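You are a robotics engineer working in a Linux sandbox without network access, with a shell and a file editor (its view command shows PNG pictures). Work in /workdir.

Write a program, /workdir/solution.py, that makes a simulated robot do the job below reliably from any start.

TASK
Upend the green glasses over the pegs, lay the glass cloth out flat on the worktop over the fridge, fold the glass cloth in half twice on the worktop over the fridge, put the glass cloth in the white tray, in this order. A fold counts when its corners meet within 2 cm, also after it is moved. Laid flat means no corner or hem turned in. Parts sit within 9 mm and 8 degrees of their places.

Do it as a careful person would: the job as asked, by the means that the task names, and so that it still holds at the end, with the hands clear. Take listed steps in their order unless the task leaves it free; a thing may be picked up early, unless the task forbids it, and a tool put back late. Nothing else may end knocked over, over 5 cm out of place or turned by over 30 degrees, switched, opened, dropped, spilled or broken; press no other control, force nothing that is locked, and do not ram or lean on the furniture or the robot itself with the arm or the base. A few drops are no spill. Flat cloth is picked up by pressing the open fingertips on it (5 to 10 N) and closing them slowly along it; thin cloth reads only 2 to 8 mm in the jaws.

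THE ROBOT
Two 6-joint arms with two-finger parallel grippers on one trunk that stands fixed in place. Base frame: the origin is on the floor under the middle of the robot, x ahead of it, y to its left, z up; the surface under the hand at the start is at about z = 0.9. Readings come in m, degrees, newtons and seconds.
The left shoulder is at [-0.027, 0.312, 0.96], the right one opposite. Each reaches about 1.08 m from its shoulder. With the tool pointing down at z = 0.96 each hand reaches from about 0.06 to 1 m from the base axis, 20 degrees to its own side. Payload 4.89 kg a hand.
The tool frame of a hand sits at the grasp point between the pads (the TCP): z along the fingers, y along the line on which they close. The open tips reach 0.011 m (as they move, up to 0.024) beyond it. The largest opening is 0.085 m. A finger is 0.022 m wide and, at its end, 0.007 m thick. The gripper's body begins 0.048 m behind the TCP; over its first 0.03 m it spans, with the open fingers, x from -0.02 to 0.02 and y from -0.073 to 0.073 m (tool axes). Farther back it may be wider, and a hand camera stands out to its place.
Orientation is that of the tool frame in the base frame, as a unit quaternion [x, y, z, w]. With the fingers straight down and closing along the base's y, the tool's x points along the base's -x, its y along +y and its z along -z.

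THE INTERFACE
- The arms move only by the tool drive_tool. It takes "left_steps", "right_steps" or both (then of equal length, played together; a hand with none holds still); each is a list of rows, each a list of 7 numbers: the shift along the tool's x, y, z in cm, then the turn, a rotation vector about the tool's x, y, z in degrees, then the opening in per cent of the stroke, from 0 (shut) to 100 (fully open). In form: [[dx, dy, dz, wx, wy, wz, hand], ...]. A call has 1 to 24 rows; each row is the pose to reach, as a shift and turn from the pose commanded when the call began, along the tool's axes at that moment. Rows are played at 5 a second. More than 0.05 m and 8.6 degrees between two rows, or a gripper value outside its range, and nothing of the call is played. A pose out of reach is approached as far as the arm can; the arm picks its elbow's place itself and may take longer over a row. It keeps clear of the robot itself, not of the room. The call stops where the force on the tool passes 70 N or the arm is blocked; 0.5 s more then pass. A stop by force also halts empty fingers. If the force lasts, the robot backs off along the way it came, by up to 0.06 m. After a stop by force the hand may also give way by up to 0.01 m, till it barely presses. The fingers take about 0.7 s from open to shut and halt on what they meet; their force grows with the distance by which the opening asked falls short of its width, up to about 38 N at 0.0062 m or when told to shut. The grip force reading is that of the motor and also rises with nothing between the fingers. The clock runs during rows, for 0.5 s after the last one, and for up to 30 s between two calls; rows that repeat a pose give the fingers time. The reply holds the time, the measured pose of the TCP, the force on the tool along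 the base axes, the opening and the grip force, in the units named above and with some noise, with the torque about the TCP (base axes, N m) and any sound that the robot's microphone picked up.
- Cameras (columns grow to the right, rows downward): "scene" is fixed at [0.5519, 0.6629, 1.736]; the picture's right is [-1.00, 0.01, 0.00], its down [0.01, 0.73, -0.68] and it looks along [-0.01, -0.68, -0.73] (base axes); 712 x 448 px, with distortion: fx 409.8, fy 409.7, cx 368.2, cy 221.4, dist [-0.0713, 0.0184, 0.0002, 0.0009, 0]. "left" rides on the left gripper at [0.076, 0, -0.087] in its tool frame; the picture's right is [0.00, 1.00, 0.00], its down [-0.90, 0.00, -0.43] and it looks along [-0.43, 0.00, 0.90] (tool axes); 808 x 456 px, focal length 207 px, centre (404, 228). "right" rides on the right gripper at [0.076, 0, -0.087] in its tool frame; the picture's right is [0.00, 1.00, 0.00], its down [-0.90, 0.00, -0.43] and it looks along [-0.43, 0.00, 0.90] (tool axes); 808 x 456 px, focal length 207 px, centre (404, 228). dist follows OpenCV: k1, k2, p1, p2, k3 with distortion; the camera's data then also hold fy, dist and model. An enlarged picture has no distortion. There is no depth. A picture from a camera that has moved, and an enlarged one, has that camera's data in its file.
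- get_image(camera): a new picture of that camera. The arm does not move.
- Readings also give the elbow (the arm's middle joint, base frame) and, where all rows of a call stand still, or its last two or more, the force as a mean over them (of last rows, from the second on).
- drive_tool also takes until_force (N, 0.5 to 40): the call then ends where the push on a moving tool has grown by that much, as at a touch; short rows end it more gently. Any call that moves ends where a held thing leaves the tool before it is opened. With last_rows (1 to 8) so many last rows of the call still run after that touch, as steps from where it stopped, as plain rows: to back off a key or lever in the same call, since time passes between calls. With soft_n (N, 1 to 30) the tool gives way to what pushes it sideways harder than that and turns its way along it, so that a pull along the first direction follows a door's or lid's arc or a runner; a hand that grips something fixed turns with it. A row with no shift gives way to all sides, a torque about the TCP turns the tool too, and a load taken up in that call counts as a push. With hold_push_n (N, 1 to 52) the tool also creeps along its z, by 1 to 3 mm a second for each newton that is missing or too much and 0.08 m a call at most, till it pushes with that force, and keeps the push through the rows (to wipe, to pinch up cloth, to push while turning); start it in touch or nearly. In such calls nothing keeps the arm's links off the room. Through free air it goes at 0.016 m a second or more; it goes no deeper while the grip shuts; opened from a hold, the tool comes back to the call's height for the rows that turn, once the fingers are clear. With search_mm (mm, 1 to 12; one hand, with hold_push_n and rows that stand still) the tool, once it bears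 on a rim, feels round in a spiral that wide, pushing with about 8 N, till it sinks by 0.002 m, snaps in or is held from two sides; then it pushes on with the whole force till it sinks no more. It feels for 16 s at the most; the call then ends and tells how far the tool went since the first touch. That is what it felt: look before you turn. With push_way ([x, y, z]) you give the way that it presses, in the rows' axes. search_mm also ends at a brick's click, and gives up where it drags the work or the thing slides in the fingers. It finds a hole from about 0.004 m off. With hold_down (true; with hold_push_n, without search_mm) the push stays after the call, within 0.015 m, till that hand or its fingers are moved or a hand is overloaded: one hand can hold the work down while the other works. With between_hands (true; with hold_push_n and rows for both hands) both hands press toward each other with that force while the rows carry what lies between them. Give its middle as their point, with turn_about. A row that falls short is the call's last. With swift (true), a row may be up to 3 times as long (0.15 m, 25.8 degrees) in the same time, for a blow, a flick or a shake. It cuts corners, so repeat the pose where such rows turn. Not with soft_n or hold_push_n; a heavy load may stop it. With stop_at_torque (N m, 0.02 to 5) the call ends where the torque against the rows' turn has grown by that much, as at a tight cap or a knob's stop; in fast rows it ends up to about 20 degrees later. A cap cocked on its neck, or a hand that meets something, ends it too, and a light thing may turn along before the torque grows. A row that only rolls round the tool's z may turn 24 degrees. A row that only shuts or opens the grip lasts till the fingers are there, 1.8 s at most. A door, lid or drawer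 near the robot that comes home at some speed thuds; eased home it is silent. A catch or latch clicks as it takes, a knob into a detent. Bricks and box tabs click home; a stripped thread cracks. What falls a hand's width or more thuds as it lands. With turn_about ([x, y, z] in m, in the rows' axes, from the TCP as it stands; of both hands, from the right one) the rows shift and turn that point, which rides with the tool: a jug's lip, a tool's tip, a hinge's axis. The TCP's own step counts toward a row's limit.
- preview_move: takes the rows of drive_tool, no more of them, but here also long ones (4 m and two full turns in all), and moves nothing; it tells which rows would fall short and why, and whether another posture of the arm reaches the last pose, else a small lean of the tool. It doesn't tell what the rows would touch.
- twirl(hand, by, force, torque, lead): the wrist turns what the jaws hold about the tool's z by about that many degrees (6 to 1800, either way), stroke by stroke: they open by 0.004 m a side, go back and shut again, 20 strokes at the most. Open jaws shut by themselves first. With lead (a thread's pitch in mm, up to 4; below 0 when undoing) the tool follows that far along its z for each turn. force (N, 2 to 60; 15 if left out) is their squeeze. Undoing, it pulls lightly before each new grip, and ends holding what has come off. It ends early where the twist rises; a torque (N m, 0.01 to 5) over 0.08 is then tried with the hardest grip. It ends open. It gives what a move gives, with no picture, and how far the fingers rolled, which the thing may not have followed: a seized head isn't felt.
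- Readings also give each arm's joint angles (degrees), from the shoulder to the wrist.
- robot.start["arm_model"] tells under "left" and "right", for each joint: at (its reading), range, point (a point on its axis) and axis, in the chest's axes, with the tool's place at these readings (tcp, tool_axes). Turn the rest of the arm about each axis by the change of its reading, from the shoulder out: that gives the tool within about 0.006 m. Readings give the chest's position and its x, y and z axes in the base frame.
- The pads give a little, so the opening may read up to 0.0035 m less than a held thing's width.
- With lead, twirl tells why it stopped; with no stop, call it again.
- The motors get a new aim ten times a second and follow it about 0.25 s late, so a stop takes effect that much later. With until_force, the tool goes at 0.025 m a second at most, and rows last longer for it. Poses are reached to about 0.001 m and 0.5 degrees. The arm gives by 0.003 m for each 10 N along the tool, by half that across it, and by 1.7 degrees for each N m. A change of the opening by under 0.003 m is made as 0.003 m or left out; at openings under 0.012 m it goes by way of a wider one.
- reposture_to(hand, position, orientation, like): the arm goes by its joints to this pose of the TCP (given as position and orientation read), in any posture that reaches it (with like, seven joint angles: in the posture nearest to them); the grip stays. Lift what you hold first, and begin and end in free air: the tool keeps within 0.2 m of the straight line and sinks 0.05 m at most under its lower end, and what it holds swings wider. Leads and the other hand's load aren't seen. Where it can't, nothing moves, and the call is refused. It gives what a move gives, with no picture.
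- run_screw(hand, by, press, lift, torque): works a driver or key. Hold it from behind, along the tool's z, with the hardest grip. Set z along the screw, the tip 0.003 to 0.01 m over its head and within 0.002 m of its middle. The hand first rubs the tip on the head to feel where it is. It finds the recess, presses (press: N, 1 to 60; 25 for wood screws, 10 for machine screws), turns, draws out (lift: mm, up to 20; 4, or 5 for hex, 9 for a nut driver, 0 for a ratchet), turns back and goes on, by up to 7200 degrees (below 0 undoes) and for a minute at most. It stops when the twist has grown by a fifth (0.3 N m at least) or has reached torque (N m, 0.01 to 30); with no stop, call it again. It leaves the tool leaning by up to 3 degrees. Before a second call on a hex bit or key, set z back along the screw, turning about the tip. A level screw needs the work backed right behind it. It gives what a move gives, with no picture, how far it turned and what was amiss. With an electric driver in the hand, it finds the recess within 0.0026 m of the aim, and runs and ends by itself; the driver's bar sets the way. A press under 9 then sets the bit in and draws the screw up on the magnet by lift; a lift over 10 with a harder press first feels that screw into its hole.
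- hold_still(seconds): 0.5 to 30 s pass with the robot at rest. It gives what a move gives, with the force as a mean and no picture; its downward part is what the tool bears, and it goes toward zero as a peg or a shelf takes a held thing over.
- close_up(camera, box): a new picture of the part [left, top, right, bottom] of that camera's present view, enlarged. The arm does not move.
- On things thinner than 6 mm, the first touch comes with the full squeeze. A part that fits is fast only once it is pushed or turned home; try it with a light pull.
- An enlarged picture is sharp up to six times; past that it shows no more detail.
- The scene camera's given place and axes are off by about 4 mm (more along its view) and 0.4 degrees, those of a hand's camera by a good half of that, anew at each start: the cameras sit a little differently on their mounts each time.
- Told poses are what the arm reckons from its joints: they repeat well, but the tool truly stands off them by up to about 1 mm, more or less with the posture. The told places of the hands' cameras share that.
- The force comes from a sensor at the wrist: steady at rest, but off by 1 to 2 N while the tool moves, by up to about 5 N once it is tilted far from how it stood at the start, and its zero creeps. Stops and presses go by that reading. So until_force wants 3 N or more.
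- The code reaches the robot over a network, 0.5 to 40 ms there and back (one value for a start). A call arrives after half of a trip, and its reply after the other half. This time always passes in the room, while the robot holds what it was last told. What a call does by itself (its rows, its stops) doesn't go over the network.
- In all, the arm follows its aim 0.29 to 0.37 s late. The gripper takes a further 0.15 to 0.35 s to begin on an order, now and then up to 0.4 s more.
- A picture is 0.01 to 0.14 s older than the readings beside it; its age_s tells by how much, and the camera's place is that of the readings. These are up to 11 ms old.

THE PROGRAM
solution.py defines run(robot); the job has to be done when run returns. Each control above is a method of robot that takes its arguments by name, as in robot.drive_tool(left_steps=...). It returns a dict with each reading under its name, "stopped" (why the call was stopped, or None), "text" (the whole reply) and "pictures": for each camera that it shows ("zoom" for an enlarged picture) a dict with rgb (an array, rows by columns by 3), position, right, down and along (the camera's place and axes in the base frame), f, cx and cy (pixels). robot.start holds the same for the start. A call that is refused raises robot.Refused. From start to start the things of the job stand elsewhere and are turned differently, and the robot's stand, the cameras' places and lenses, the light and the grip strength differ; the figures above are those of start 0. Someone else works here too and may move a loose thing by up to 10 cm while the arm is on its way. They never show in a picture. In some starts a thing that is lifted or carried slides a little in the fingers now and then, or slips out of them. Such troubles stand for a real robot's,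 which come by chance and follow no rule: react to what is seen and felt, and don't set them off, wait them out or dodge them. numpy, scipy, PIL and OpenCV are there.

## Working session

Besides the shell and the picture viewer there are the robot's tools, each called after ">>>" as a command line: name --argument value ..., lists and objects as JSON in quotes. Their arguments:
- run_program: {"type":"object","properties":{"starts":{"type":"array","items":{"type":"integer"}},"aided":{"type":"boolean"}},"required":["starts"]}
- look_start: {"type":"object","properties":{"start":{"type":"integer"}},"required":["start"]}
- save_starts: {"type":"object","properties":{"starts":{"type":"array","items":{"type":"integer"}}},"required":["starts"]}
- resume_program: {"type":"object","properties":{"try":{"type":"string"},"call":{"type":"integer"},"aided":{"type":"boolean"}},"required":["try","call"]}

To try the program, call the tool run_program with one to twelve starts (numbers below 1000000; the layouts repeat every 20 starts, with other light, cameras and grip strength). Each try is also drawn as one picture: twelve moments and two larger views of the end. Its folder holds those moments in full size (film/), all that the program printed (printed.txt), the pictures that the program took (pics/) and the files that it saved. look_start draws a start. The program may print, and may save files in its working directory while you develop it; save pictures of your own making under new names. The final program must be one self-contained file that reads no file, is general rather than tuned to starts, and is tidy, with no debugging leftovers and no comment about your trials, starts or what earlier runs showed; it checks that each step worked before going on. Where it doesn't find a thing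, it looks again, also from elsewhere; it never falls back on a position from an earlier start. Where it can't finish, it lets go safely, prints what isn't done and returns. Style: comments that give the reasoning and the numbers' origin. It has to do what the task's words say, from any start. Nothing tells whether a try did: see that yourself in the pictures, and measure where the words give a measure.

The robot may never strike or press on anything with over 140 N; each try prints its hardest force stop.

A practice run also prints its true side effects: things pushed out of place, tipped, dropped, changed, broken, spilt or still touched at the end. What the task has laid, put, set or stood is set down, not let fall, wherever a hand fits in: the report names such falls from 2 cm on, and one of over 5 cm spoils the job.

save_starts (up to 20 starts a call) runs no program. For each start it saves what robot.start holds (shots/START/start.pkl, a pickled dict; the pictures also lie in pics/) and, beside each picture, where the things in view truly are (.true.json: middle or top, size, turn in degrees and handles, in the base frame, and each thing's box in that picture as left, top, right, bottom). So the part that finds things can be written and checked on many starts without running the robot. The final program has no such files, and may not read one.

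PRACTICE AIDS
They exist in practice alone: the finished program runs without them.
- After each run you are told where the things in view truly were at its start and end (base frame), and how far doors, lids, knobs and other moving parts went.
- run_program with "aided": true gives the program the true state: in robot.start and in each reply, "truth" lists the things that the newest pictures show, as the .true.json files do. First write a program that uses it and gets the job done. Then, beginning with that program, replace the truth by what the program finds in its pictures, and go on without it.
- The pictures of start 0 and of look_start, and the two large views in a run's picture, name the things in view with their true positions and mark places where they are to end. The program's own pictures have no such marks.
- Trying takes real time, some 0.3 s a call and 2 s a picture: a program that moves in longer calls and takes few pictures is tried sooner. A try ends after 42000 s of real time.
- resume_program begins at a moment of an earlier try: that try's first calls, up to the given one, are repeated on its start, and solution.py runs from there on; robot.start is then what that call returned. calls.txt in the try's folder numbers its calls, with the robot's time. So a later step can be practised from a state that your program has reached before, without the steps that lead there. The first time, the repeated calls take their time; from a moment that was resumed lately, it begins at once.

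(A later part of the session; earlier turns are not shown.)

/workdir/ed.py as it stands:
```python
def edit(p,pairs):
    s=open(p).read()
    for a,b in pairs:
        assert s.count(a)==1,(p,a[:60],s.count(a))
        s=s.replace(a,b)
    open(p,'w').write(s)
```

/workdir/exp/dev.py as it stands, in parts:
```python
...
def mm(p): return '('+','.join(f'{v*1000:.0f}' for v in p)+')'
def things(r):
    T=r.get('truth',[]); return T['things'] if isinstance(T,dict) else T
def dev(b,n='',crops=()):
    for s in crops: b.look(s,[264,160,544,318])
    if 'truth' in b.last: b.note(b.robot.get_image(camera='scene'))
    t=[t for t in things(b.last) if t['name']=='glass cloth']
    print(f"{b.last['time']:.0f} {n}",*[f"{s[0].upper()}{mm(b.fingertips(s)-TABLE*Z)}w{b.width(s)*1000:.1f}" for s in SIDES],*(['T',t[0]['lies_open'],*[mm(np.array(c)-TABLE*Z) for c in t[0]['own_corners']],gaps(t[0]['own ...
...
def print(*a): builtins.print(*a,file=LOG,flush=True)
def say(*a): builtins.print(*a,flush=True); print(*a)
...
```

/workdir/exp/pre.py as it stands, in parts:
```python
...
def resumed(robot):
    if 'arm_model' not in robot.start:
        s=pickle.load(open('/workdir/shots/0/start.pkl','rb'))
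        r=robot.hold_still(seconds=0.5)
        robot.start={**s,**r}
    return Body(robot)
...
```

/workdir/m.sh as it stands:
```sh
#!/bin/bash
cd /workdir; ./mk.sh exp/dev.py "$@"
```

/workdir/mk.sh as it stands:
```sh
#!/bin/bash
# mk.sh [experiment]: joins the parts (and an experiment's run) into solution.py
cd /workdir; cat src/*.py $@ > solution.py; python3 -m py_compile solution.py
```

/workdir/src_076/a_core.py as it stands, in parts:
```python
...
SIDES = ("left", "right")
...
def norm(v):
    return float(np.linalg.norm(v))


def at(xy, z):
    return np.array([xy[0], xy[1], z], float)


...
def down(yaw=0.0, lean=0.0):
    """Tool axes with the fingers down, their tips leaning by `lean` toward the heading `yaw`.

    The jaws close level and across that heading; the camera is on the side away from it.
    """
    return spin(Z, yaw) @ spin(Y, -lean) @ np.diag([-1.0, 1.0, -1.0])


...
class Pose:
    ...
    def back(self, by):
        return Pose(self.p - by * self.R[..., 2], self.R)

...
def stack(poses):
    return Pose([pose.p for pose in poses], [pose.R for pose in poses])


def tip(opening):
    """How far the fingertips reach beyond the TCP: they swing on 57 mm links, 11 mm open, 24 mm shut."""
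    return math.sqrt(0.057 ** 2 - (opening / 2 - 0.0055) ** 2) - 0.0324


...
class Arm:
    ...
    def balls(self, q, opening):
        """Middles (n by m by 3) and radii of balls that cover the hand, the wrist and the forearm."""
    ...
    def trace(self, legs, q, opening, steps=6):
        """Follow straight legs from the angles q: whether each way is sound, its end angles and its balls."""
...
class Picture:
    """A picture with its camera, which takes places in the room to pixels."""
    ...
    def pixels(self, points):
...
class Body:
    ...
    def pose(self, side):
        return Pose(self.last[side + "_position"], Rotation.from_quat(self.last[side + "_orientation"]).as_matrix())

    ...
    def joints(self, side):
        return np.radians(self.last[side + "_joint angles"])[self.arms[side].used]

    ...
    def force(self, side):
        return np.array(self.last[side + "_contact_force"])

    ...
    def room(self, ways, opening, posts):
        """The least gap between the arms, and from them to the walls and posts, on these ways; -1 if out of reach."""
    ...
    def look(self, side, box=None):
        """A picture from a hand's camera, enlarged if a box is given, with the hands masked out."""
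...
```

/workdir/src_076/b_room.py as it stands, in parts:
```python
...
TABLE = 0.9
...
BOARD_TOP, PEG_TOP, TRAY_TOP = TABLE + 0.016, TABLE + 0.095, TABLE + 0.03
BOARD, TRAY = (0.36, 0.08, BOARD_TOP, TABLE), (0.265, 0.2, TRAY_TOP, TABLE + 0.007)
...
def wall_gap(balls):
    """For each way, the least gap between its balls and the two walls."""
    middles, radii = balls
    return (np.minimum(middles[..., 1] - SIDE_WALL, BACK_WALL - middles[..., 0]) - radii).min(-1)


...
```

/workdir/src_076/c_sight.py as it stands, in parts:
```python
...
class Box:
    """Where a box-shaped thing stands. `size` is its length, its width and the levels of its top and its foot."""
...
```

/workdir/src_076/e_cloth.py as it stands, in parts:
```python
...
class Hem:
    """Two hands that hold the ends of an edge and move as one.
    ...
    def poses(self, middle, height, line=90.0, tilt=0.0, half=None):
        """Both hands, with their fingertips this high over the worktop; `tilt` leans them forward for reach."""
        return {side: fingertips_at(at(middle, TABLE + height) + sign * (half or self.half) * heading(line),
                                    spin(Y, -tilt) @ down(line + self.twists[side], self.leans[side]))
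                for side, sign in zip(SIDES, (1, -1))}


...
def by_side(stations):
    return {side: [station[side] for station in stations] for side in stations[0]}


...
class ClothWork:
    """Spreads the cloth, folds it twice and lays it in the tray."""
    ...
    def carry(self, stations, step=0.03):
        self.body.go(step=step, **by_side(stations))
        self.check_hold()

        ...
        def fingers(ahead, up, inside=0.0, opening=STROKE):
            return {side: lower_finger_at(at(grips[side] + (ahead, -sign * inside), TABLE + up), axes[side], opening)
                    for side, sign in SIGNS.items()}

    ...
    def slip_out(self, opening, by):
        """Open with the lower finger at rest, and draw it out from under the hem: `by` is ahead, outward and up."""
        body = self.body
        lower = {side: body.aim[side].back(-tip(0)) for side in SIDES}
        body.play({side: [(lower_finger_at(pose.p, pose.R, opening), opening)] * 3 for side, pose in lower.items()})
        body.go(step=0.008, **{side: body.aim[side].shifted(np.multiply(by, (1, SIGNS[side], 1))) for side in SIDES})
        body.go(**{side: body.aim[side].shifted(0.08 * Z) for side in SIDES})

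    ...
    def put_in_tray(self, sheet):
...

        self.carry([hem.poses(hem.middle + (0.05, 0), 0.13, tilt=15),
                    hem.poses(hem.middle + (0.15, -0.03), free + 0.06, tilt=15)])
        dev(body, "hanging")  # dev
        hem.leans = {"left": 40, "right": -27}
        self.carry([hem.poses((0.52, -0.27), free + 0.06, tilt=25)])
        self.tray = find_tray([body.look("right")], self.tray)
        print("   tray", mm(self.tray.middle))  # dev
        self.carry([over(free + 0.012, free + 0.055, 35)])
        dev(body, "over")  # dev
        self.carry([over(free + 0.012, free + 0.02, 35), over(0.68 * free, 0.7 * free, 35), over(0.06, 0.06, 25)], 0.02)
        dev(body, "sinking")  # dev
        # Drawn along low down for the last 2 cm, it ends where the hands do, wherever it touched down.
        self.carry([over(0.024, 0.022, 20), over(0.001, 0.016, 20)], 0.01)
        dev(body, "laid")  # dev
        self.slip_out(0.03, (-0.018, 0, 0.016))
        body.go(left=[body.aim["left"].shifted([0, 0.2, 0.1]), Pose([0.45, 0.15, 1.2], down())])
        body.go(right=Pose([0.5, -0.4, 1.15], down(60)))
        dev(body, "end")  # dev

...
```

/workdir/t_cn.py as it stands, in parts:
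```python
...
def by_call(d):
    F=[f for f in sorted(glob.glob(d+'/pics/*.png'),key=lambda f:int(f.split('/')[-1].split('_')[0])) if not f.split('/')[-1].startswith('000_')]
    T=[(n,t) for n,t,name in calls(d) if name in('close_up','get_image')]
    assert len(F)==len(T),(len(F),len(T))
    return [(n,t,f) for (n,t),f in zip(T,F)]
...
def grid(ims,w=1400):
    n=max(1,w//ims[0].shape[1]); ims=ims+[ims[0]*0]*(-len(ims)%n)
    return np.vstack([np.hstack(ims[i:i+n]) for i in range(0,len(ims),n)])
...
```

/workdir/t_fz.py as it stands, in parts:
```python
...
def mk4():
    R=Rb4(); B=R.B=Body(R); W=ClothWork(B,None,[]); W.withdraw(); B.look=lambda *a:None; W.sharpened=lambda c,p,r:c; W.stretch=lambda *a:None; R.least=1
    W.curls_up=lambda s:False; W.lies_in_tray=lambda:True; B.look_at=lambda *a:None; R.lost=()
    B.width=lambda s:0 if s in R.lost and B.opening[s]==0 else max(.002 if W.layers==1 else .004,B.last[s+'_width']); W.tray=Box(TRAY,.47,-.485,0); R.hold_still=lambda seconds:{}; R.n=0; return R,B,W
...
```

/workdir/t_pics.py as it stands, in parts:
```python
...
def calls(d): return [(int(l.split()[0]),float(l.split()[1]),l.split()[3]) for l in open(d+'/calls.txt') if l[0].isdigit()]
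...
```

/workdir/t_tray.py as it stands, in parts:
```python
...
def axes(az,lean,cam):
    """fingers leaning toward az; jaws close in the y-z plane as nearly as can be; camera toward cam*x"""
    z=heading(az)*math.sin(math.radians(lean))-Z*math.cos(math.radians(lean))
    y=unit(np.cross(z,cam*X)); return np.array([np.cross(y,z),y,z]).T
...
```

View /workdir/v/a.png

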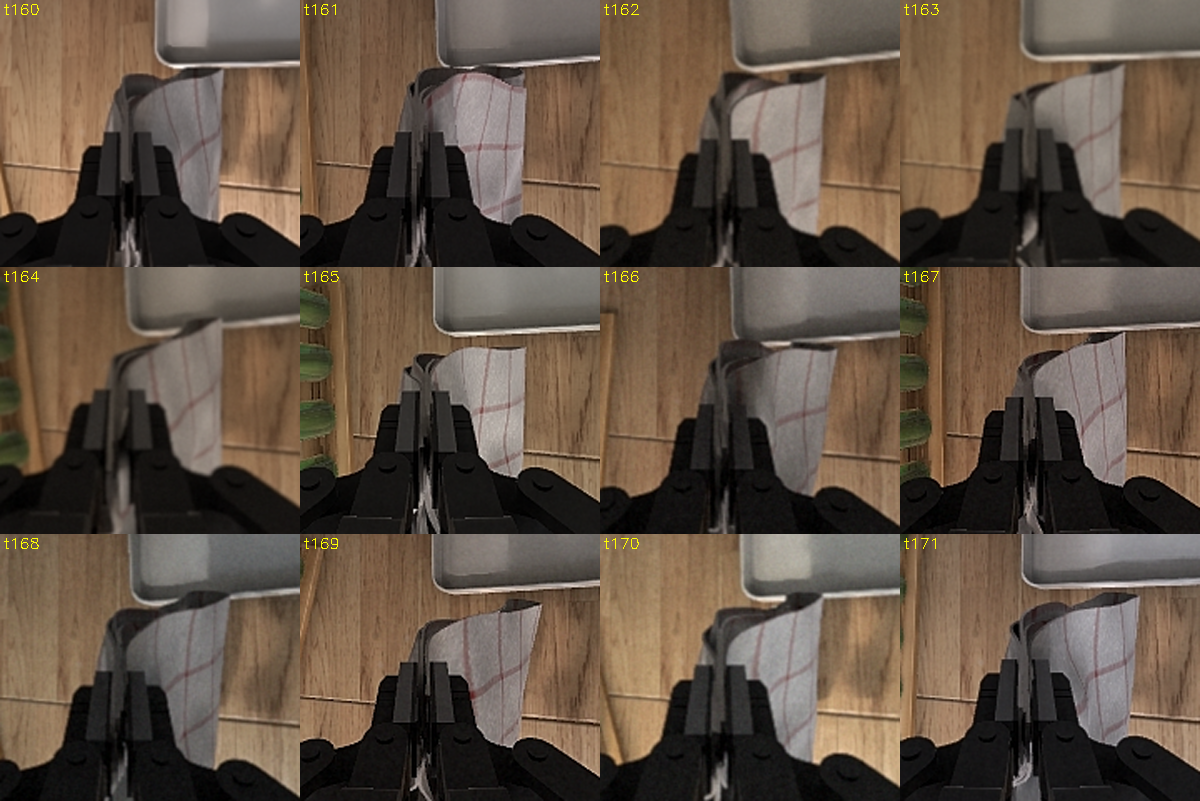

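```bash
cd /workdir && cat > t_tr2.py <<'E'
from t_fz import *
import itertools
def elbow(tray,ahead,up,tilt,leans=(40,-27),free=.194,bite=.026):
    R,B,W=mk4(); T=Box(TRAY,*tray)
    hem=Hem({'left':np.array([.3,0.0]),'right':np.array([.3,-.114])},{"left": -180, "right": 0},dict(zip(SIDES,leans)))
    place=T.middle+(ahead+(bite-free)/2+.013,.008)@T.axes
    st=[hem.poses((0.52,-0.27),free+.06,tilt=25),hem.poses(place,up,90+T.yaw,tilt)]
    out=[]
    for s in SIDES:
        ok,q,_=B.arms[s].trace([stack([x[s]]) for x in st],B.joints(s),0.,steps=8); out+=[bool(ok[0]),np.degrees(q[0])[[2,4]].round()]
    return out,round(B.room(by_side(st),0.,[]),3),place.round(3)
for tray in ((.496,-.494,-2),(.496,-.486,4),(.454,-.483,-1)):
  for extra,up,tilt in ((.012,.055,35),(.04,.055,35),(.04,.04,35),(.05,.04,35),(.05,.04,42),(.06,.04,45)):
    print(tray,extra,up,tilt,*elbow(tray,.194+extra,.194+up,tilt))
E
python t_tr2.py; grep -n "class Box" -A45 src/c_sight.py | head -120
```

```text
(0.496, -0.494, -2) 0.012 0.055 35 [True, array([24., 82.]), True, array([110., 106.])] 0.013 [ 0.631 -0.491]
(0.496, -0.494, -2) 0.04 0.055 35 [False, array([ 7., 81.]), True, array([107., 106.])] -1.0 [ 0.659 -0.492]
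(0.496, -0.494, -2) 0.04 0.04 35 [True, array([15., 81.]), True, array([108., 106.])] -1.0 [ 0.659 -0.492]
(0.496, -0.494, -2) 0.05 0.04 35 [False, array([ 5., 81.]), True, array([107., 107.])] -1.0 [ 0.669 -0.492]
(0.496, -0.494, -2) 0.05 0.04 42 [True, array([20., 85.]), True, array([112., 104.])] 0.012 [ 0.669 -0.492]
(0.496, -0.494, -2) 0.06 0.04 45 [True, array([19., 86.]), True, array([112., 104.])] 0.011 [ 0.679 -0.492]
(0.496, -0.486, 4) 0.012 0.055 35 [True, array([39., 85.]), True, array([112., 107.])] 0.024 [ 0.63  -0.469]
(0.496, -0.486, 4) 0.04 0.055 35 [True, array([33., 83.]), True, array([108., 107.])] 0.024 [ 0.658 -0.467]
(0.496, -0.486, 4) 0.04 0.04 35 [True, array([35., 83.]), True, array([110., 107.])] 0.024 [ 0.658 -0.467]
(0.496, -0.486, 4) 0.05 0.04 35 [True, array([33., 83.]), True, array([108., 108.])] 0.024 [ 0.668 -0.466]
(0.496, -0.486, 4) 0.05 0.04 42 [True, array([38., 87.]), True, array([113., 106.])] 0.024 [ 0.668 -0.466]
(0.496, -0.486, 4) 0.06 0.04 45 [True, array([37., 88.]), True, array([114., 106.])] 0.023 [ 0.678 -0.465]
(0.454, -0.483, -1) 0.012 0.055 35 [True, array([41., 84.]), True, array([116., 105.])] 0.026 [ 0.589 -0.477]
(0.454, -0.483, -1) 0.04 0.055 35 [True, array([35., 83.]), True, array([112., 106.])] 0.026 [ 0.617 -0.478]
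(0.454, -0.483, -1) 0.04 0.04 35 [True, array([37., 83.]), True, array([114., 106.])] 0.026 [ 0.617 -0.478]
(0.454, -0.483, -1) 0.05 0.04 35 [True, array([34., 82.]), True, array([113., 106.])] 0.026 [ 0.627 -0.478]
(0.454, -0.483, -1) 0.05 0.04 42 [True, array([39., 86.]), True, array([118., 104.])] 0.026 [ 0.627 -0.478]
(0.454, -0.483, -1) 0.06 0.04 45 [True, array([39., 88.]), True, array([118., 104.])] 0.025 [ 0.637 -0.478]
58:class Box:
59-    """Where a box-shaped thing stands. `size` is its length, its width and the levels of its top and its foot."""
60-
61-    def __init__(self, size, x, y, yaw):
62-        self.size, self.middle, self.yaw = size, np.array([x, y], float), yaw
63-        self.axes = np.array([heading(yaw)[:2], heading(yaw + 90)[:2]])
64-
65-    def covers(self, xy, margin):
66-        return (np.abs((xy - self.middle) @ self.axes.T) < np.array(self.size[:2]) / 2 + margin).all(-1)
67-
68-    def peg(self, index):
69-        return self.middle + PEG_STEPS[index] * self.axes[0]
70-
71-    def contrast(self, views):
72-        """The mean step across its outline in the views (picture, image that is 1 on the thing), side by side."""
73-        steps = []
74-        for axis, sign in itertools.product((0, 1), (1, -1)):
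75-            out, half = sign * self.axes[axis], self.size[axis] / 2
76-            along = self.size[1 - axis] * self.axes[1 - axis]
77-            edge = self.middle + half * out + np.linspace(-0.42, 0.42, 24)[:, None] * along
78-            probes = edge + np.array([-0.005, -0.003, -0.001, 0.001, 0.003, 0.005])[:, None, None] * out
79-            for picture, image in views:
80-                faces_camera = (picture.p[:2] - self.middle) @ out > half
81-                seen = picture.sample(image, probes, self.size[3 if faces_camera else 2])
82-                steps.append(np.nan_to_num(seen[:3].mean(0) - seen[3:].mean(0)).mean())
83-        return float(np.mean(steps))
84-
85-
86-def find_box(views, size, area, yaws, known):
87-    """The box whose outline stands out best. One that is `known` stays unless another place fits clearly better."""
88-    with np.errstate(invalid="ignore"):
89-        layers = np.array([picture.sample(image, area.xy, size[2]) for picture, image in views])
90-        plan = np.nan_to_num(np.nansum(layers - 0.5, 0) / np.isfinite(layers).sum(0)).astype(np.float32)
91-    patch, options = Map.around((0, 0), 0.2, area.cell).xy + area.cell / 2, []
92-    for yaw in yaws:
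93-        inner, outline, outer = [Box(size, 0, 0, yaw).covers(patch, margin) for margin in (-0.016, 0, 0.016)]
94-        fit = cv2.filter2D(plan, -1, (2.0 * outline - inner - outer).astype(np.float32), borderType=cv2.BORDER_CONSTANT)
95-        options.append((fit.max(), *area.places(np.unravel_index(fit.argmax(), fit.shape)), yaw))
96-    start = np.array(max(options)[1:])
97-    best = optimize.minimize(lambda place: -Box(size, *place).contrast(views), start, method="Nelder-Mead",
98-                             options={"initial_simplex": start + np.eye(4, 3) * (0.004, 0.004, 1.5), "maxfev": 120})
99-    found, contrast = Box(size, *best.x), -best.fun
100-    if known and (contrast < max(0.2, 2 * known.contrast(views)) or norm(found.middle - known.middle) < 0.012):
101-        return known
102-    return found if contrast > 0.1 else None
103-
```

```bash
cd /workdir && cat > exp/e51.py <<'E'

def run(robot):
    b=resumed(robot); b.opening.update(left=0.0,right=0.0); ims=[]
    t=[t for t in things(b.last) if t['name']=='white tray'][0]
    W=ClothWork(b,Box(TRAY,*t['centre'][:2],t['yaw']),[]); W.layers=4
    hem=Hem({s:b.pose(s).back(-tip(0)).p[:2] for s in SIDES},{"left": -180, "right": 0},{"left": 40, "right": -27})
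    free=np.mean([b.pose(s).back(-tip(0)).p[2] for s in SIDES])-TABLE-.06; bite=.026
    say('free',free,'half',hem.half)
    def over(ahead, up, tilt):
        place = W.tray.middle + (ahead + (bite - free) / 2 + 0.013, 0.008) @ W.tray.axes
        return hem.poses(place, up, 90 + W.tray.yaw, tilt)
    def shot(n):
        dev(b,n); say(n,b.force('left').round(1),b.force('right').round(1),*[mm(t['centre']) for t in things(b.last) if t['name']=='glass cloth'])
        p=Picture(b.last['pictures']['scene']); u,v=p.pixels(at(W.tray.middle+(.03,0),TABLE+.1))
        ims.append(cv2.resize(b.look('scene',[u-80,v-50,u+80,v+50]).rgb[:,:,::-1],(400,250)))
        ims.append(cv2.resize(b.look('right',[204,100,604,326]).rgb[:,:,::-1],(442,250)))
    for i,(ahead,up,tilt,step) in enumerate(PATH(free)):
        W.carry([over(ahead,up,tilt)],step); shot(f'p{i}')
    W.slip_out(0.03, (-0.018, 0, 0.016)); shot('end')
    cv2.imwrite('film_a.png',np.vstack([np.hstack(ims[k:k+2]) for k in range(0,len(ims),2)]))
    builtins.print(*[l for l in open('log.txt') if ' T ' in l])
PATH=lambda f:[(f+.012,f+.055,35,.03),(f+.012,f+.02,35,.02),(.68*f,.7*f,35,.02),(.06,.06,25,.02),(.024,.022,20,.01),(.001,.016,20,.01)]
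E
./m.sh exp/e51.py
```

```text
(no output)
```

>>> resume_program --try "076_start169" --call 302 --aided true

```text
start 169: the program ran to its end; ended at 629 s after 31 calls; force stops 0; side effects: none; picture: runs/078_start169/film.png
truly, at the start (base frame, m): peg board middle [0.872, -0.307, 0.947], turned -106.0 degrees; green juice glass middle [0.566, -0.104, 0.97], turned -55.0 degrees; green juice glass middle [0.739, -0.254, 0.97], turned -87.0 degrees; green juice glass middle [0.713, -0.361, 0.97], turned -125.0 degrees; green juice glass middle [0.716, -0.438, 0.97], turned -89.0 degrees; green juice glass middle [0.696, -0.531, 0.97], turned -107.0 degrees; glass cloth middle [0.473, -0.271, 0.916], its own corners [[0.364, -0.347, 0.901], [0.594, -0.361, 0.903], [0.588, -0.199, 0.901], [0.357, -0.215, 0.901]], 28% lying open; worktop over the fridge top [0.57, 0.06, 0.9], turned -90.0 degrees; cloth tray top [0.48, -0.494, 0.904], turned 0.0 degrees; white tray middle [0.48, -0.494, 0.915], turned 0.0 degrees
truly, at the end (base frame, m): peg board middle [0.872, -0.307, 0.947], turned -106.0 degrees; green juice glass middle [0.851, -0.373, 0.986], turned 147.0 degrees; green juice glass middle [0.912, -0.171, 0.986], turned -84.0 degrees; green juice glass middle [0.89, -0.238, 0.986], turned 11.0 degrees; green juice glass middle [0.833, -0.441, 0.986], turned 150.0 degrees; green juice glass middle [0.872, -0.306, 0.986], turned -76.0 degrees; glass cloth middle [0.47, -0.498, 0.911], its own corners [[0.364, -0.534, 0.918], [0.366, -0.542, 0.921], [0.365, -0.543, 0.923], [0.351, -0.549, 0.905]], 25% lying open; worktop over the fridge top [0.57, 0.06, 0.9], turned -90.0 degrees; cloth tray top [0.48, -0.494, 0.904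], turned 0.0 degrees; white tray middle [0.48, -0.494, 0.915], turned 0.0 degrees
truly, parts that move: fridge wall switch turns from 0 (shut) to 14 (open) degrees: -0 at the start, -0 to -0 on the way, -0 at the end; kitchen scale tare button slides from 0 (shut) to 2 (open) mm: -0 at the start, -0 to -0 on the way, -0 at the end; top right counter drawer slides from 0 (shut) to 655 (open) mm: 0 at the start, 0 to 0 on the way, 0 at the end; kettle switch turns from 0 (shut) to 14 (open) degrees: 0 at the start, 0 to 0 on the way, 0 at the end
free 0.19013919362507087 half 0.05632612153486337
p0 [-0.2 -1.   0.6] [-0.6  1.1  1.8] (617,-494,1071)
p1 [-0.5 -1.8  1.2] [-0.2  0.8  2.7] (619,-494,1036)
p2 [-0.4 -0.9  1.1] [-0.4  0.8  3. ] (578,-496,974)
p3 [-0.6 -2.3  1.2] [-0.2  0.7  2.3] (523,-497,928)
p4 [-1.  -2.2  1.7] [1.  1.4 6. ] (497,-498,914)
p5 [-0.2 -2.1  4. ] [1.4 1.6 8.3] (472,-499,913)
end [-1.5  0.2  1. ] [ 0.2 -0.9  1. ] (470,-498,911)
615 p0 L(614,-429,245)w3.9 R(612,-543,246)w4.3 T 0.07 (595,-523,268) (593,-530,271) (593,-528,276) (597,-541,265) G 18 5 all 18
 616 p1 L(613,-429,210)w3.9 R(612,-543,211)w4.3 T 0.07 (596,-523,233) (594,-529,236) (593,-528,241) (598,-541,230) G 18 5 all 18
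 619 p2 L(540,-430,134)w3.9 R(540,-543,134)w4.3 T 0.16 (523,-523,156) (521,-530,159) (520,-529,164) (525,-542,153) G 19 5 all 19
 621 p3 L(471,-430,60)w3.9 R(470,-543,60)w4.3 T 0.19 (458,-523,85) (457,-530,88) (457,-529,93) (459,-542,82) G 19 5 all 19
 623 p4 L(435,-430,23)w3.9 R(435,-543,24)w4.3 T 0.21 (424,-523,49) (424,-529,53) (424,-528,57) (425,-542,46) G 19 4 all 19
 625 p5 L(412,-430,19)w3.9 R(412,-542,19)w4.3 T 0.21 (401,-523,44) (401,-529,47) (401,-528,52) (402,-541,41) G 18 5 all 18
 629 end L(408,-429,119)w30.0 R(407,-543,117)w30.4 T 0.25 (364,-534,18) (366,-542,21) (365,-543,23) (351,-549,5) G 24 2 all 24
```

View /workdir/runs/078_start169/film_a.png

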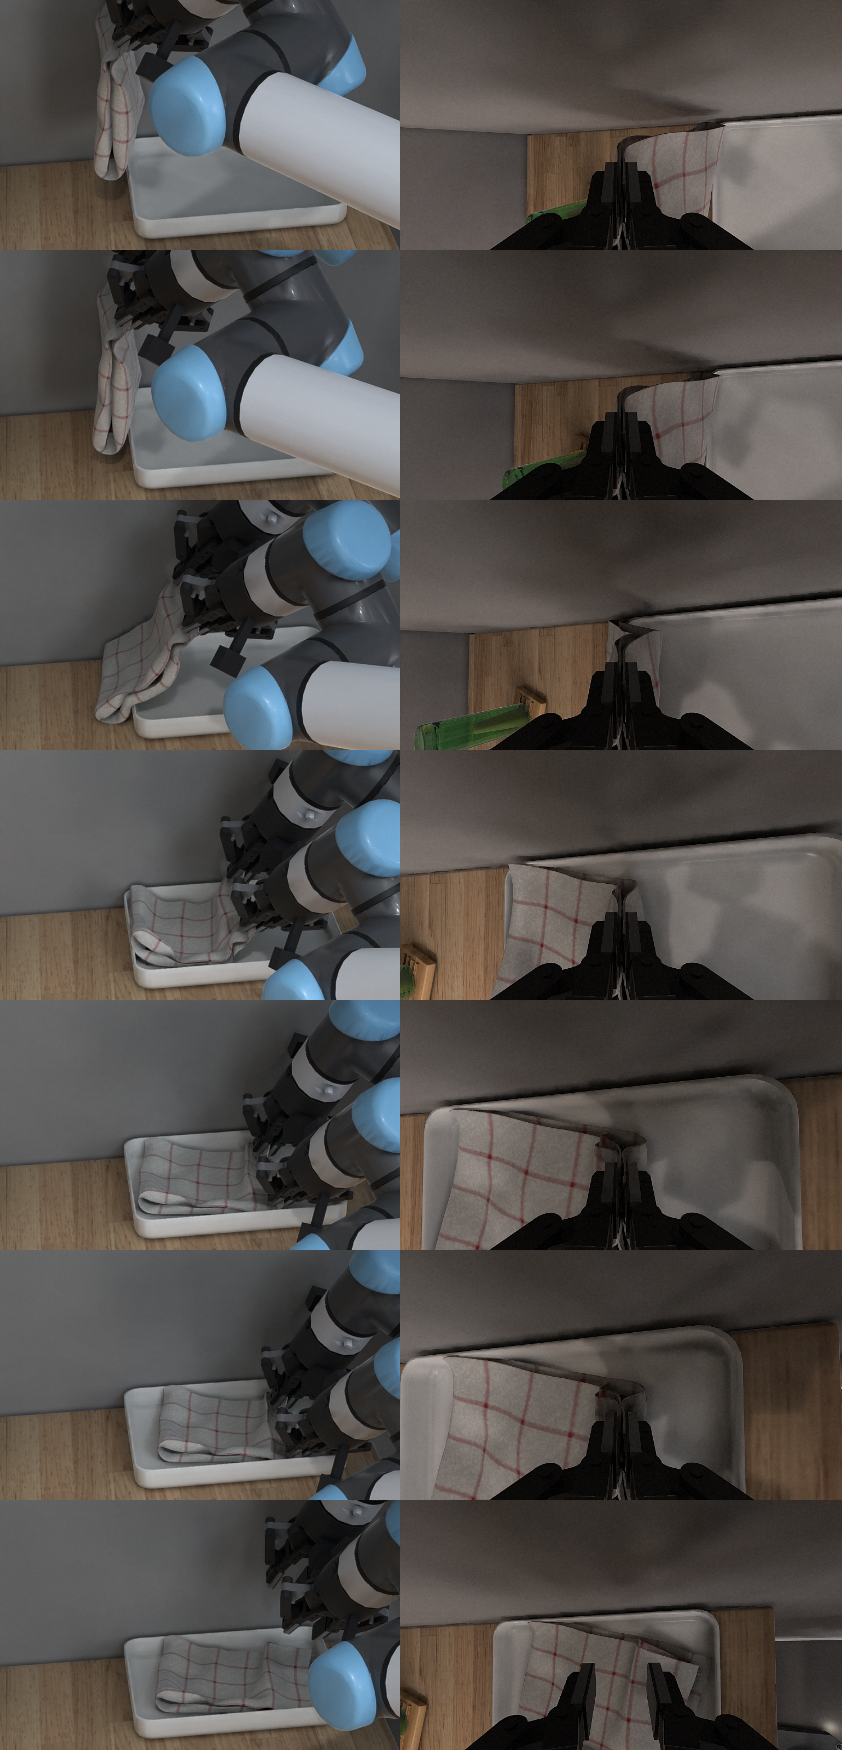

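```bash
cd /workdir && cat > t_tr3.py <<'E'
from t_fz import *
def rim_gap(T,m,r):
    loc=np.abs((m[:,:2]-T.middle)@T.axes.T)-np.array(T.size[:2])/2+.003
    d=np.where((loc<0).all(1),-loc.max(1),np.linalg.norm(np.maximum(loc,0),axis=1))
    g=np.hypot(np.maximum(d-.003,0),np.maximum(m[:,2]-TRAY_TOP,0))-r
    return round(1000*g.min()),int(g.argmin()),round(1000*(m[:,2]-r-TABLE).min())
R,B,W=mk4()
def test(tray,ahead,up,tilt,leans=(40,-27),free=.194,bite=.026):
    T=Box(TRAY,*tray)
    hem=Hem({'left':np.array([.3,0.0]),'right':np.array([.3,-.114])},{"left": -180, "right": 0},dict(zip(SIDES,leans)))
    place=T.middle+(ahead+(bite-free)/2+.013,.008)@T.axes
    st=[hem.poses((0.52,-0.27),free+.06,tilt=25),hem.poses(place,up,90+T.yaw,tilt)]
    out=[]; bb=[]
    for s in SIDES:
        ok,q,_=B.arms[s].trace([stack([x[s]]) for x in st],B.joints(s),0.,steps=8); m,r=B.arms[s].balls(q,0.004); bb.append((m[0],r))
        out+=[bool(ok[0]),np.degrees(q[0])[[2,4]].round(),rim_gap(T,m[0],r),round(1000*wall_gap((m,r))[0])]
    (a,ra),(b,rb)=bb
    return out,round(1000*(np.linalg.norm(a[:,None]-b,axis=-1)-ra[:,None]-rb).min())
for tray in ((.496,-.494,-2),(.454,-.483,-1),(.48,-.49,4)):
  for ahead,up,tilt in ((0,.016,20),(0,.02,30),(0,.02,35),(0,.02,40),(0,.025,45),(-.02,.025,45),(-.02,.025,55)):
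    print(tray,ahead,up,tilt,*test(tray,ahead,up,tilt))
E
python t_tr3.py
```

```text
(0.496, -0.494, -2) 0 0.016 20 [True, array([72., 80.]), (0, 14, 7), 166, True, array([150., 105.]), (14, 34, 9), 20] 27
(0.496, -0.494, -2) 0 0.02 30 [True, array([74., 88.]), (-1, 17, 10), 166, False, array([157.,  99.]), (9, 35, 11), 20] 27
(0.496, -0.494, -2) 0 0.02 35 [True, array([75., 91.]), (-5, 17, 9), 166, False, array([160.,  95.]), (3, 35, 10), 20] 27
(0.496, -0.494, -2) 0 0.02 40 [True, array([76., 95.]), (-8, 17, 8), 166, False, array([164.,  90.]), (-2, 35, 10), 20] 28
(0.496, -0.494, -2) 0 0.025 45 [True, array([76., 98.]), (-7, 17, 13), 166, False, array([167.,  85.]), (-2, 35, 14), 20] 28
(0.496, -0.494, -2) -0.02 0.025 45 [True, array([78., 99.]), (-7, 17, 13), 167, False, array([170.,  81.]), (-1, 34, 14), 21] 28
(0.496, -0.494, -2) -0.02 0.025 55 [True, array([ 77., 105.]), (-11, 17, -1), 167, False, array([178.,  66.]), (-5, 34, 16), -10] 25
(0.454, -0.483, -1) 0 0.016 20 [True, array([79., 83.]), (-1, 14, 7), 176, True, array([156., 104.]), (14, 35, 9), 30] 27
(0.454, -0.483, -1) 0 0.02 30 [True, array([80., 90.]), (-2, 17, 10), 176, False, array([162.,  95.]), (8, 35, 11), 30] 27
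(0.454, -0.483, -1) 0 0.02 35 [True, array([81., 94.]), (-5, 17, 9), 176, False, array([166.,  90.]), (3, 35, 10), 30] 26
(0.454, -0.483, -1) 0 0.02 40 [True, array([81., 98.]), (-9, 17, 8), 176, False, array([170.,  83.]), (-2, 35, 10), 30] 23
(0.454, -0.483, -1) 0 0.025 45 [True, array([ 81., 101.]), (-7, 17, 13), 176, False, array([173.,  75.]), (-2, 35, 14), 30] 20
(0.454, -0.483, -1) -0.02 0.025 45 [True, array([ 82., 102.]), (-7, 17, 13), 176, False, array([170.,  61.]), (-2, 34, -64), 30] -4
(0.454, -0.483, -1) -0.02 0.025 55 [True, array([ 82., 109.]), (-11, 17, -4), 176, False, array([172.,  52.]), (-14, 35, -404), 52] -7
(0.48, -0.49, 4) 0 0.016 20 [True, array([75., 85.]), (-2, 14, 7), 162, True, array([154., 102.]), (13, 35, 8), 17] 22
(0.48, -0.49, 4) 0 0.02 30 [True, array([76., 93.]), (-3, 17, 9), 162, False, array([160.,  94.]), (7, 35, 11), 17] 20
(0.48, -0.49, 4) 0 0.02 35 [True, array([77., 96.]), (-7, 17, 9), 162, False, array([164.,  90.]), (2, 35, 10), 17] 19
(0.48, -0.49, 4) 0 0.02 40 [True, array([ 77., 100.]), (-10, 17, 8), 162, False, array([167.,  84.]), (-4, 35, 9), 17] 18
(0.48, -0.49, 4) 0 0.025 45 [True, array([ 77., 103.]), (-9, 17, 12), 162, False, array([171.,  78.]), (-4, 35, 13), 17] 18
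(0.48, -0.49, 4) -0.02 0.025 45 [True, array([ 78., 104.]), (-9, 17, 12), 161, False, array([174.,  71.]), (-3, 34, 13), 15] 7
(0.48, -0.49, 4) -0.02 0.025 55 [True, array([ 77., 110.]), (-12, 17, -18), 161, False, array([190.,  40.]), (-7, 34, 7), 15] -24
```

```bash
cd /workdir && sed -i '$d' exp/e51.py && cat >> exp/e51.py <<'E'
PATH=lambda f:[(f+.045,f+.05,45,.03),(f+.045,f+.02,45,.02),(.68*f+.028,.7*f,45,.02),(.088,.062,38,.02),(.05,.034,30,.01),(.012,.028,22,.01),(.001,.02,20,.01)]
E
sed -i "s/shot(f'p{i}')/i>1 and shot(f'p{i}')/; s/builtins.print(\*\[l for l in open('log.txt') if ' T ' in l\])/builtins.print(*[l for l in open('log.txt') if ' end ' in l])/" exp/e51.py; ./m.sh exp/e51.py
```

```text
(no output)
```

>>> resume_program --try "076_start169" --call 302 --aided true

```text
start 169: the program ran to its end; ended at 631 s after 29 calls; force stops 0; side effects: none; picture: runs/079_start169/film.png
truly, at the start (base frame, m): peg board middle [0.872, -0.307, 0.947], turned -106.0 degrees; green juice glass middle [0.566, -0.104, 0.97], turned -55.0 degrees; green juice glass middle [0.739, -0.254, 0.97], turned -87.0 degrees; green juice glass middle [0.713, -0.361, 0.97], turned -125.0 degrees; green juice glass middle [0.716, -0.438, 0.97], turned -89.0 degrees; green juice glass middle [0.696, -0.531, 0.97], turned -107.0 degrees; glass cloth middle [0.473, -0.271, 0.916], its own corners [[0.364, -0.347, 0.901], [0.594, -0.361, 0.903], [0.588, -0.199, 0.901], [0.357, -0.215, 0.901]], 28% lying open; worktop over the fridge top [0.57, 0.06, 0.9], turned -90.0 degrees; cloth tray top [0.48, -0.494, 0.904], turned 0.0 degrees; white tray middle [0.48, -0.494, 0.915], turned 0.0 degrees
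truly, at the end (base frame, m): peg board middle [0.872, -0.307, 0.947], turned -106.0 degrees; green juice glass middle [0.851, -0.373, 0.986], turned 147.0 degrees; green juice glass middle [0.912, -0.171, 0.986], turned -84.0 degrees; green juice glass middle [0.89, -0.238, 0.986], turned 11.0 degrees; green juice glass middle [0.833, -0.441, 0.986], turned 150.0 degrees; green juice glass middle [0.872, -0.306, 0.986], turned -76.0 degrees; glass cloth middle [0.484, -0.494, 0.909], its own corners [[0.368, -0.54, 0.914], [0.373, -0.542, 0.914], [0.371, -0.543, 0.917], [0.374, -0.552, 0.905]], 25% lying open; worktop over the fridge top [0.57, 0.06, 0.9], turned -90.0 degrees; cloth tray top [0.48, -0.494, 0.904], turned 0.0 degrees; white tray middle [0.48, -0.494, 0.915], turned 0.0 degrees
free 0.19013919362507087 half 0.05632612153486337
p2 [ 0.2 -1.   1.6] [0.1 0.3 2.5] (595,-494,971)
p3 [ 0.1 -1.6  1.6] [-0.1  0.   2.5] (562,-495,936)
p4 [-0.9 -1.2  1. ] [0.  0.6 1.9] (528,-496,922)
p5 [-0.7 -1.8  0.6] [0.4 0.7 2.1] (494,-495,915)
p6 [-1.1 -1.9  1.9] [1.1 0.6 6.4] (484,-494,913)
end [-1.7  0.   1.7] [ 0.  -0.9  0.4] (484,-494,909)
630 end L(408,-430,122)w30.0 R(407,-542,122)w29.6 T 0.25 (368,-540,14) (373,-542,14) (371,-543,17) (374,-552,5) G 16 4 all 16
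```

View /workdir/runs/079_start169/film_a.png

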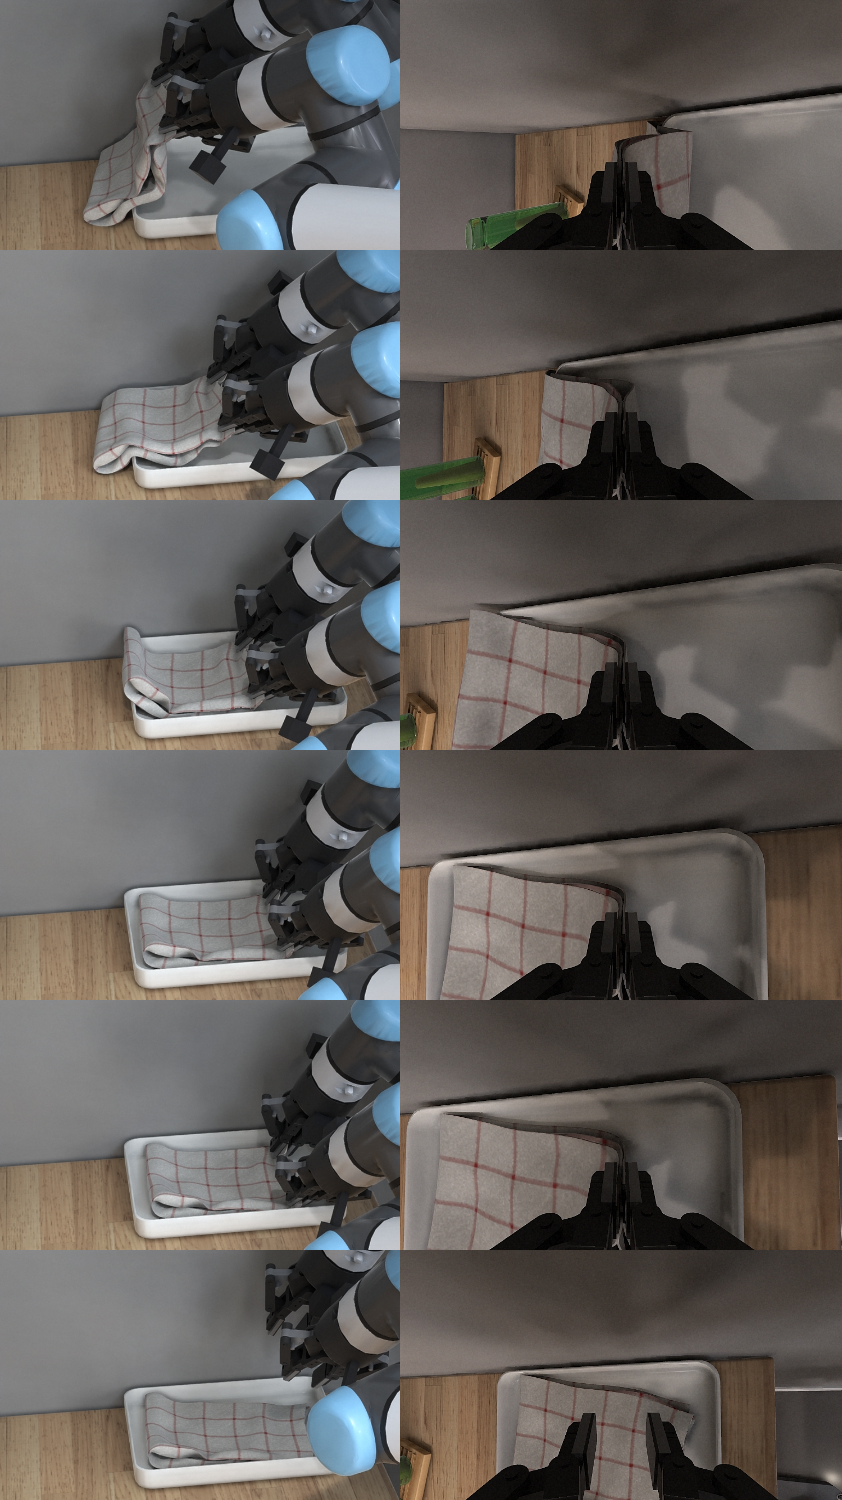

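```bash
cd /workdir && sed -i '$d' exp/e51.py && cat >> exp/e51.py <<'E'
PATH=lambda f:[(f+.045,f+.05,45,.03),(f+.045,f+.02,45,.02),(.088,.062,38,.02),(.05,.036,30,.01),(.003,.027,20,.01)]
E
./m.sh exp/e51.py
```

```text
(no output)
```

>>> resume_program --try "076_start169" --call 302 --aided true

```text
start 169: the program ran to its end; ended at 628 s after 21 calls; force stops 0; side effects: none; picture: runs/080_start169/film.png
truly, at the start (base frame, m): peg board middle [0.872, -0.307, 0.947], turned -106.0 degrees; green juice glass middle [0.566, -0.104, 0.97], turned -55.0 degrees; green juice glass middle [0.739, -0.254, 0.97], turned -87.0 degrees; green juice glass middle [0.713, -0.361, 0.97], turned -125.0 degrees; green juice glass middle [0.716, -0.438, 0.97], turned -89.0 degrees; green juice glass middle [0.696, -0.531, 0.97], turned -107.0 degrees; glass cloth middle [0.473, -0.271, 0.916], its own corners [[0.364, -0.347, 0.901], [0.594, -0.361, 0.903], [0.588, -0.199, 0.901], [0.357, -0.215, 0.901]], 28% lying open; worktop over the fridge top [0.57, 0.06, 0.9], turned -90.0 degrees; cloth tray top [0.48, -0.494, 0.904], turned 0.0 degrees; white tray middle [0.48, -0.494, 0.915], turned 0.0 degrees
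truly, at the end (base frame, m): peg board middle [0.872, -0.307, 0.947], turned -106.0 degrees; green juice glass middle [0.851, -0.373, 0.986], turned 147.0 degrees; green juice glass middle [0.912, -0.171, 0.986], turned -84.0 degrees; green juice glass middle [0.89, -0.238, 0.986], turned 11.0 degrees; green juice glass middle [0.833, -0.441, 0.986], turned 150.0 degrees; green juice glass middle [0.872, -0.306, 0.986], turned -76.0 degrees; glass cloth middle [0.485, -0.493, 0.909], its own corners [[0.368, -0.538, 0.915], [0.373, -0.541, 0.914], [0.372, -0.542, 0.918], [0.373, -0.551, 0.905]], 26% lying open; worktop over the fridge top [0.57, 0.06, 0.9], turned -90.0 degrees; cloth tray top [0.48, -0.494, 0.904], turned 0.0 degrees; white tray middle [0.48, -0.494, 0.915], turned 0.0 degrees
free 0.19013919362507087 half 0.05632612153486337
p2 [ 0.  -1.1  1.3] [0.1 0.7 2.5] (562,-495,937)
p3 [-0.7 -1.5  0.9] [-0.3  0.2  2. ] (528,-496,922)
p4 [-1.  -1.7  0.8] [0.  1.  2.5] (485,-494,915)
end [-1.6  0.1  1.6] [-0.4 -1.1  0.8] (485,-493,909)
628 end L(411,-429,129)w30.0 R(409,-543,128)w30.4 T 0.26 (368,-538,15) (373,-541,14) (372,-542,18) (373,-551,5) G 17 4 all 17
```

```bash
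cd /workdir && python - <<'E'
from ed import edit
edit('src/e_cloth.py',[('''        self.carry([over(free + 0.012, free + 0.055, 35)])
        dev(body, "over")  # dev
        self.carry([over(free + 0.012, free + 0.02, 35), over(0.68 * free, 0.7 * free, 35), over(0.06, 0.06, 25)], 0.02)
        dev(body, "sinking")  # dev
        # Drawn along low down for the last 2 cm, it ends where the hands do, wherever it touched down.
        self.carry([over(0.024, 0.022, 20), over(0.001, 0.016, 20)], 0.01)
''','''        self.carry([over(free + 0.045, free + 0.05, 45)])
        dev(body, "over")  # dev
        # The hands sink while its tail drags over the far rim: gone slack, it would buckle under the fingers.
        self.carry([over(free + 0.045, free + 0.02, 45), over(0.088, 0.062, 38)], 0.02)
        dev(body, "sinking")  # dev
        # Drawn along low down for the last 5 cm, it ends where the hands do, wherever it touched down.
        self.carry([over(0.05, 0.035, 30), over(0.003, 0.025, 20)], 0.01)
''')])
E
sed -i 's/for extra,up,tilt in .*/for extra,up,tilt in ((.045,.05,45),(.06,.065,45),(-.106,-.132,38),(-.144,-.159,30),(-.191,-.169,20)):/' t_tr2.py; ./final.sh; python t_tr2.py
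python - <<'E'
import re
for s in (165,166):
    L=[l.split() for l in open(f'/workdir/runs/076_start{s}/calls.txt')]
    print(s,[(l[0],l[1]) for l in L if l[-1]=='hold_still'])
E
```

```text
1915 solution.py
(0.496, -0.494, -2) 0.045 0.05 45 [True, array([23., 86.]), True, array([114., 103.])] 0.012 [ 0.664 -0.492]
(0.496, -0.494, -2) 0.06 0.065 45 [False, array([10., 86.]), True, array([110., 104.])] -1.0 [ 0.679 -0.492]
(0.496, -0.494, -2) -0.106 -0.132 38 [True, array([65., 89.]), True, array([146., 100.])] 0.017 [ 0.513 -0.487]
(0.496, -0.494, -2) -0.144 -0.159 30 [True, array([69., 85.]), True, array([149., 102.])] 0.018 [ 0.475 -0.485]
(0.496, -0.494, -2) -0.191 -0.169 20 [True, array([72., 80.]), True, array([149., 106.])] 0.02 [ 0.428 -0.484]
(0.496, -0.486, 4) 0.045 0.05 45 [True, array([39., 88.]), True, array([115., 105.])] 0.023 [ 0.663 -0.466]
(0.496, -0.486, 4) 0.06 0.065 45 [True, array([34., 88.]), True, array([111., 106.])] 0.024 [ 0.678 -0.465]
(0.496, -0.486, 4) -0.106 -0.132 38 [True, array([69., 92.]), True, array([147., 100.])] 0.024 [ 0.512 -0.477]
(0.496, -0.486, 4) -0.144 -0.159 30 [True, array([72., 89.]), True, array([150., 101.])] 0.024 [ 0.474 -0.479]
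(0.496, -0.486, 4) -0.191 -0.169 20 [True, array([74., 84.]), True, array([150., 104.])] 0.021 [ 0.428 -0.483]
(0.454, -0.483, -1) 0.045 0.05 45 [True, array([41., 88.]), True, array([119., 103.])] 0.026 [ 0.622 -0.478]
(0.454, -0.483, -1) 0.06 0.065 45 [True, array([35., 88.]), True, array([116., 104.])] 0.025 [ 0.637 -0.478]
(0.454, -0.483, -1) -0.106 -0.132 38 [True, array([73., 91.]), True, array([152.,  98.])] 0.026 [ 0.471 -0.475]
(0.454, -0.483, -1) -0.144 -0.159 30 [True, array([76., 88.]), True, array([154., 100.])] 0.026 [ 0.433 -0.475]
(0.454, -0.483, -1) -0.191 -0.169 20 [True, array([78., 83.]), True, array([154., 104.])] 0.026 [ 0.386 -0.474]
165 [('76', '143.0'), ('157', '293.4'), ('176', '328.2')]
166 [('14', '24.2'), ('126', '242.6')]
```

```bash
cd /workdir && cat > t_slip.py <<'E'
# pictures before and after each mishap
from t_cn import *
ims=[]; w=int(sys.argv[2]) if len(sys.argv)>2 else 420
for d in sorted(glob.glob(sys.argv[1])):
    P=by_call(d); L=[l.split() for l in open(d+'/calls.txt')]
    for c in [int(l[0]) for l in L if l[-1]=='hold_still']:
        before=[p for p in P if p[0]<c][-1:]; after=[p for p in P if p[0]>c][:2]
        for n,t,f in before+after:
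            im=cv2.resize(cv2.imread(f),(w,round(w*456/808)),interpolation=cv2.INTER_AREA); cv2.putText(im,f"{d[-3:]} c{n} (mishap {c})",(3,14),0,.5,(0,255,255),1); ims.append(im)
cv2.imwrite('v/a.png',grid(ims))
E
python t_slip.py 'runs/076_start16[56]'; sed -n '68,78p' runs/076_start165/calls.txt
```

```text
68 131.4 s drive_tool
69 131.4 s get_image
70 132.9 s drive_tool
71 132.9 s get_image
72 136.4 s drive_tool
73 138.4 s drive_tool
74 139.8 s drive_tool
75 142.0 s drive_tool
76 143.0 s hold_still
77 144.8 s drive_tool
78 145.8 s drive_tool
```

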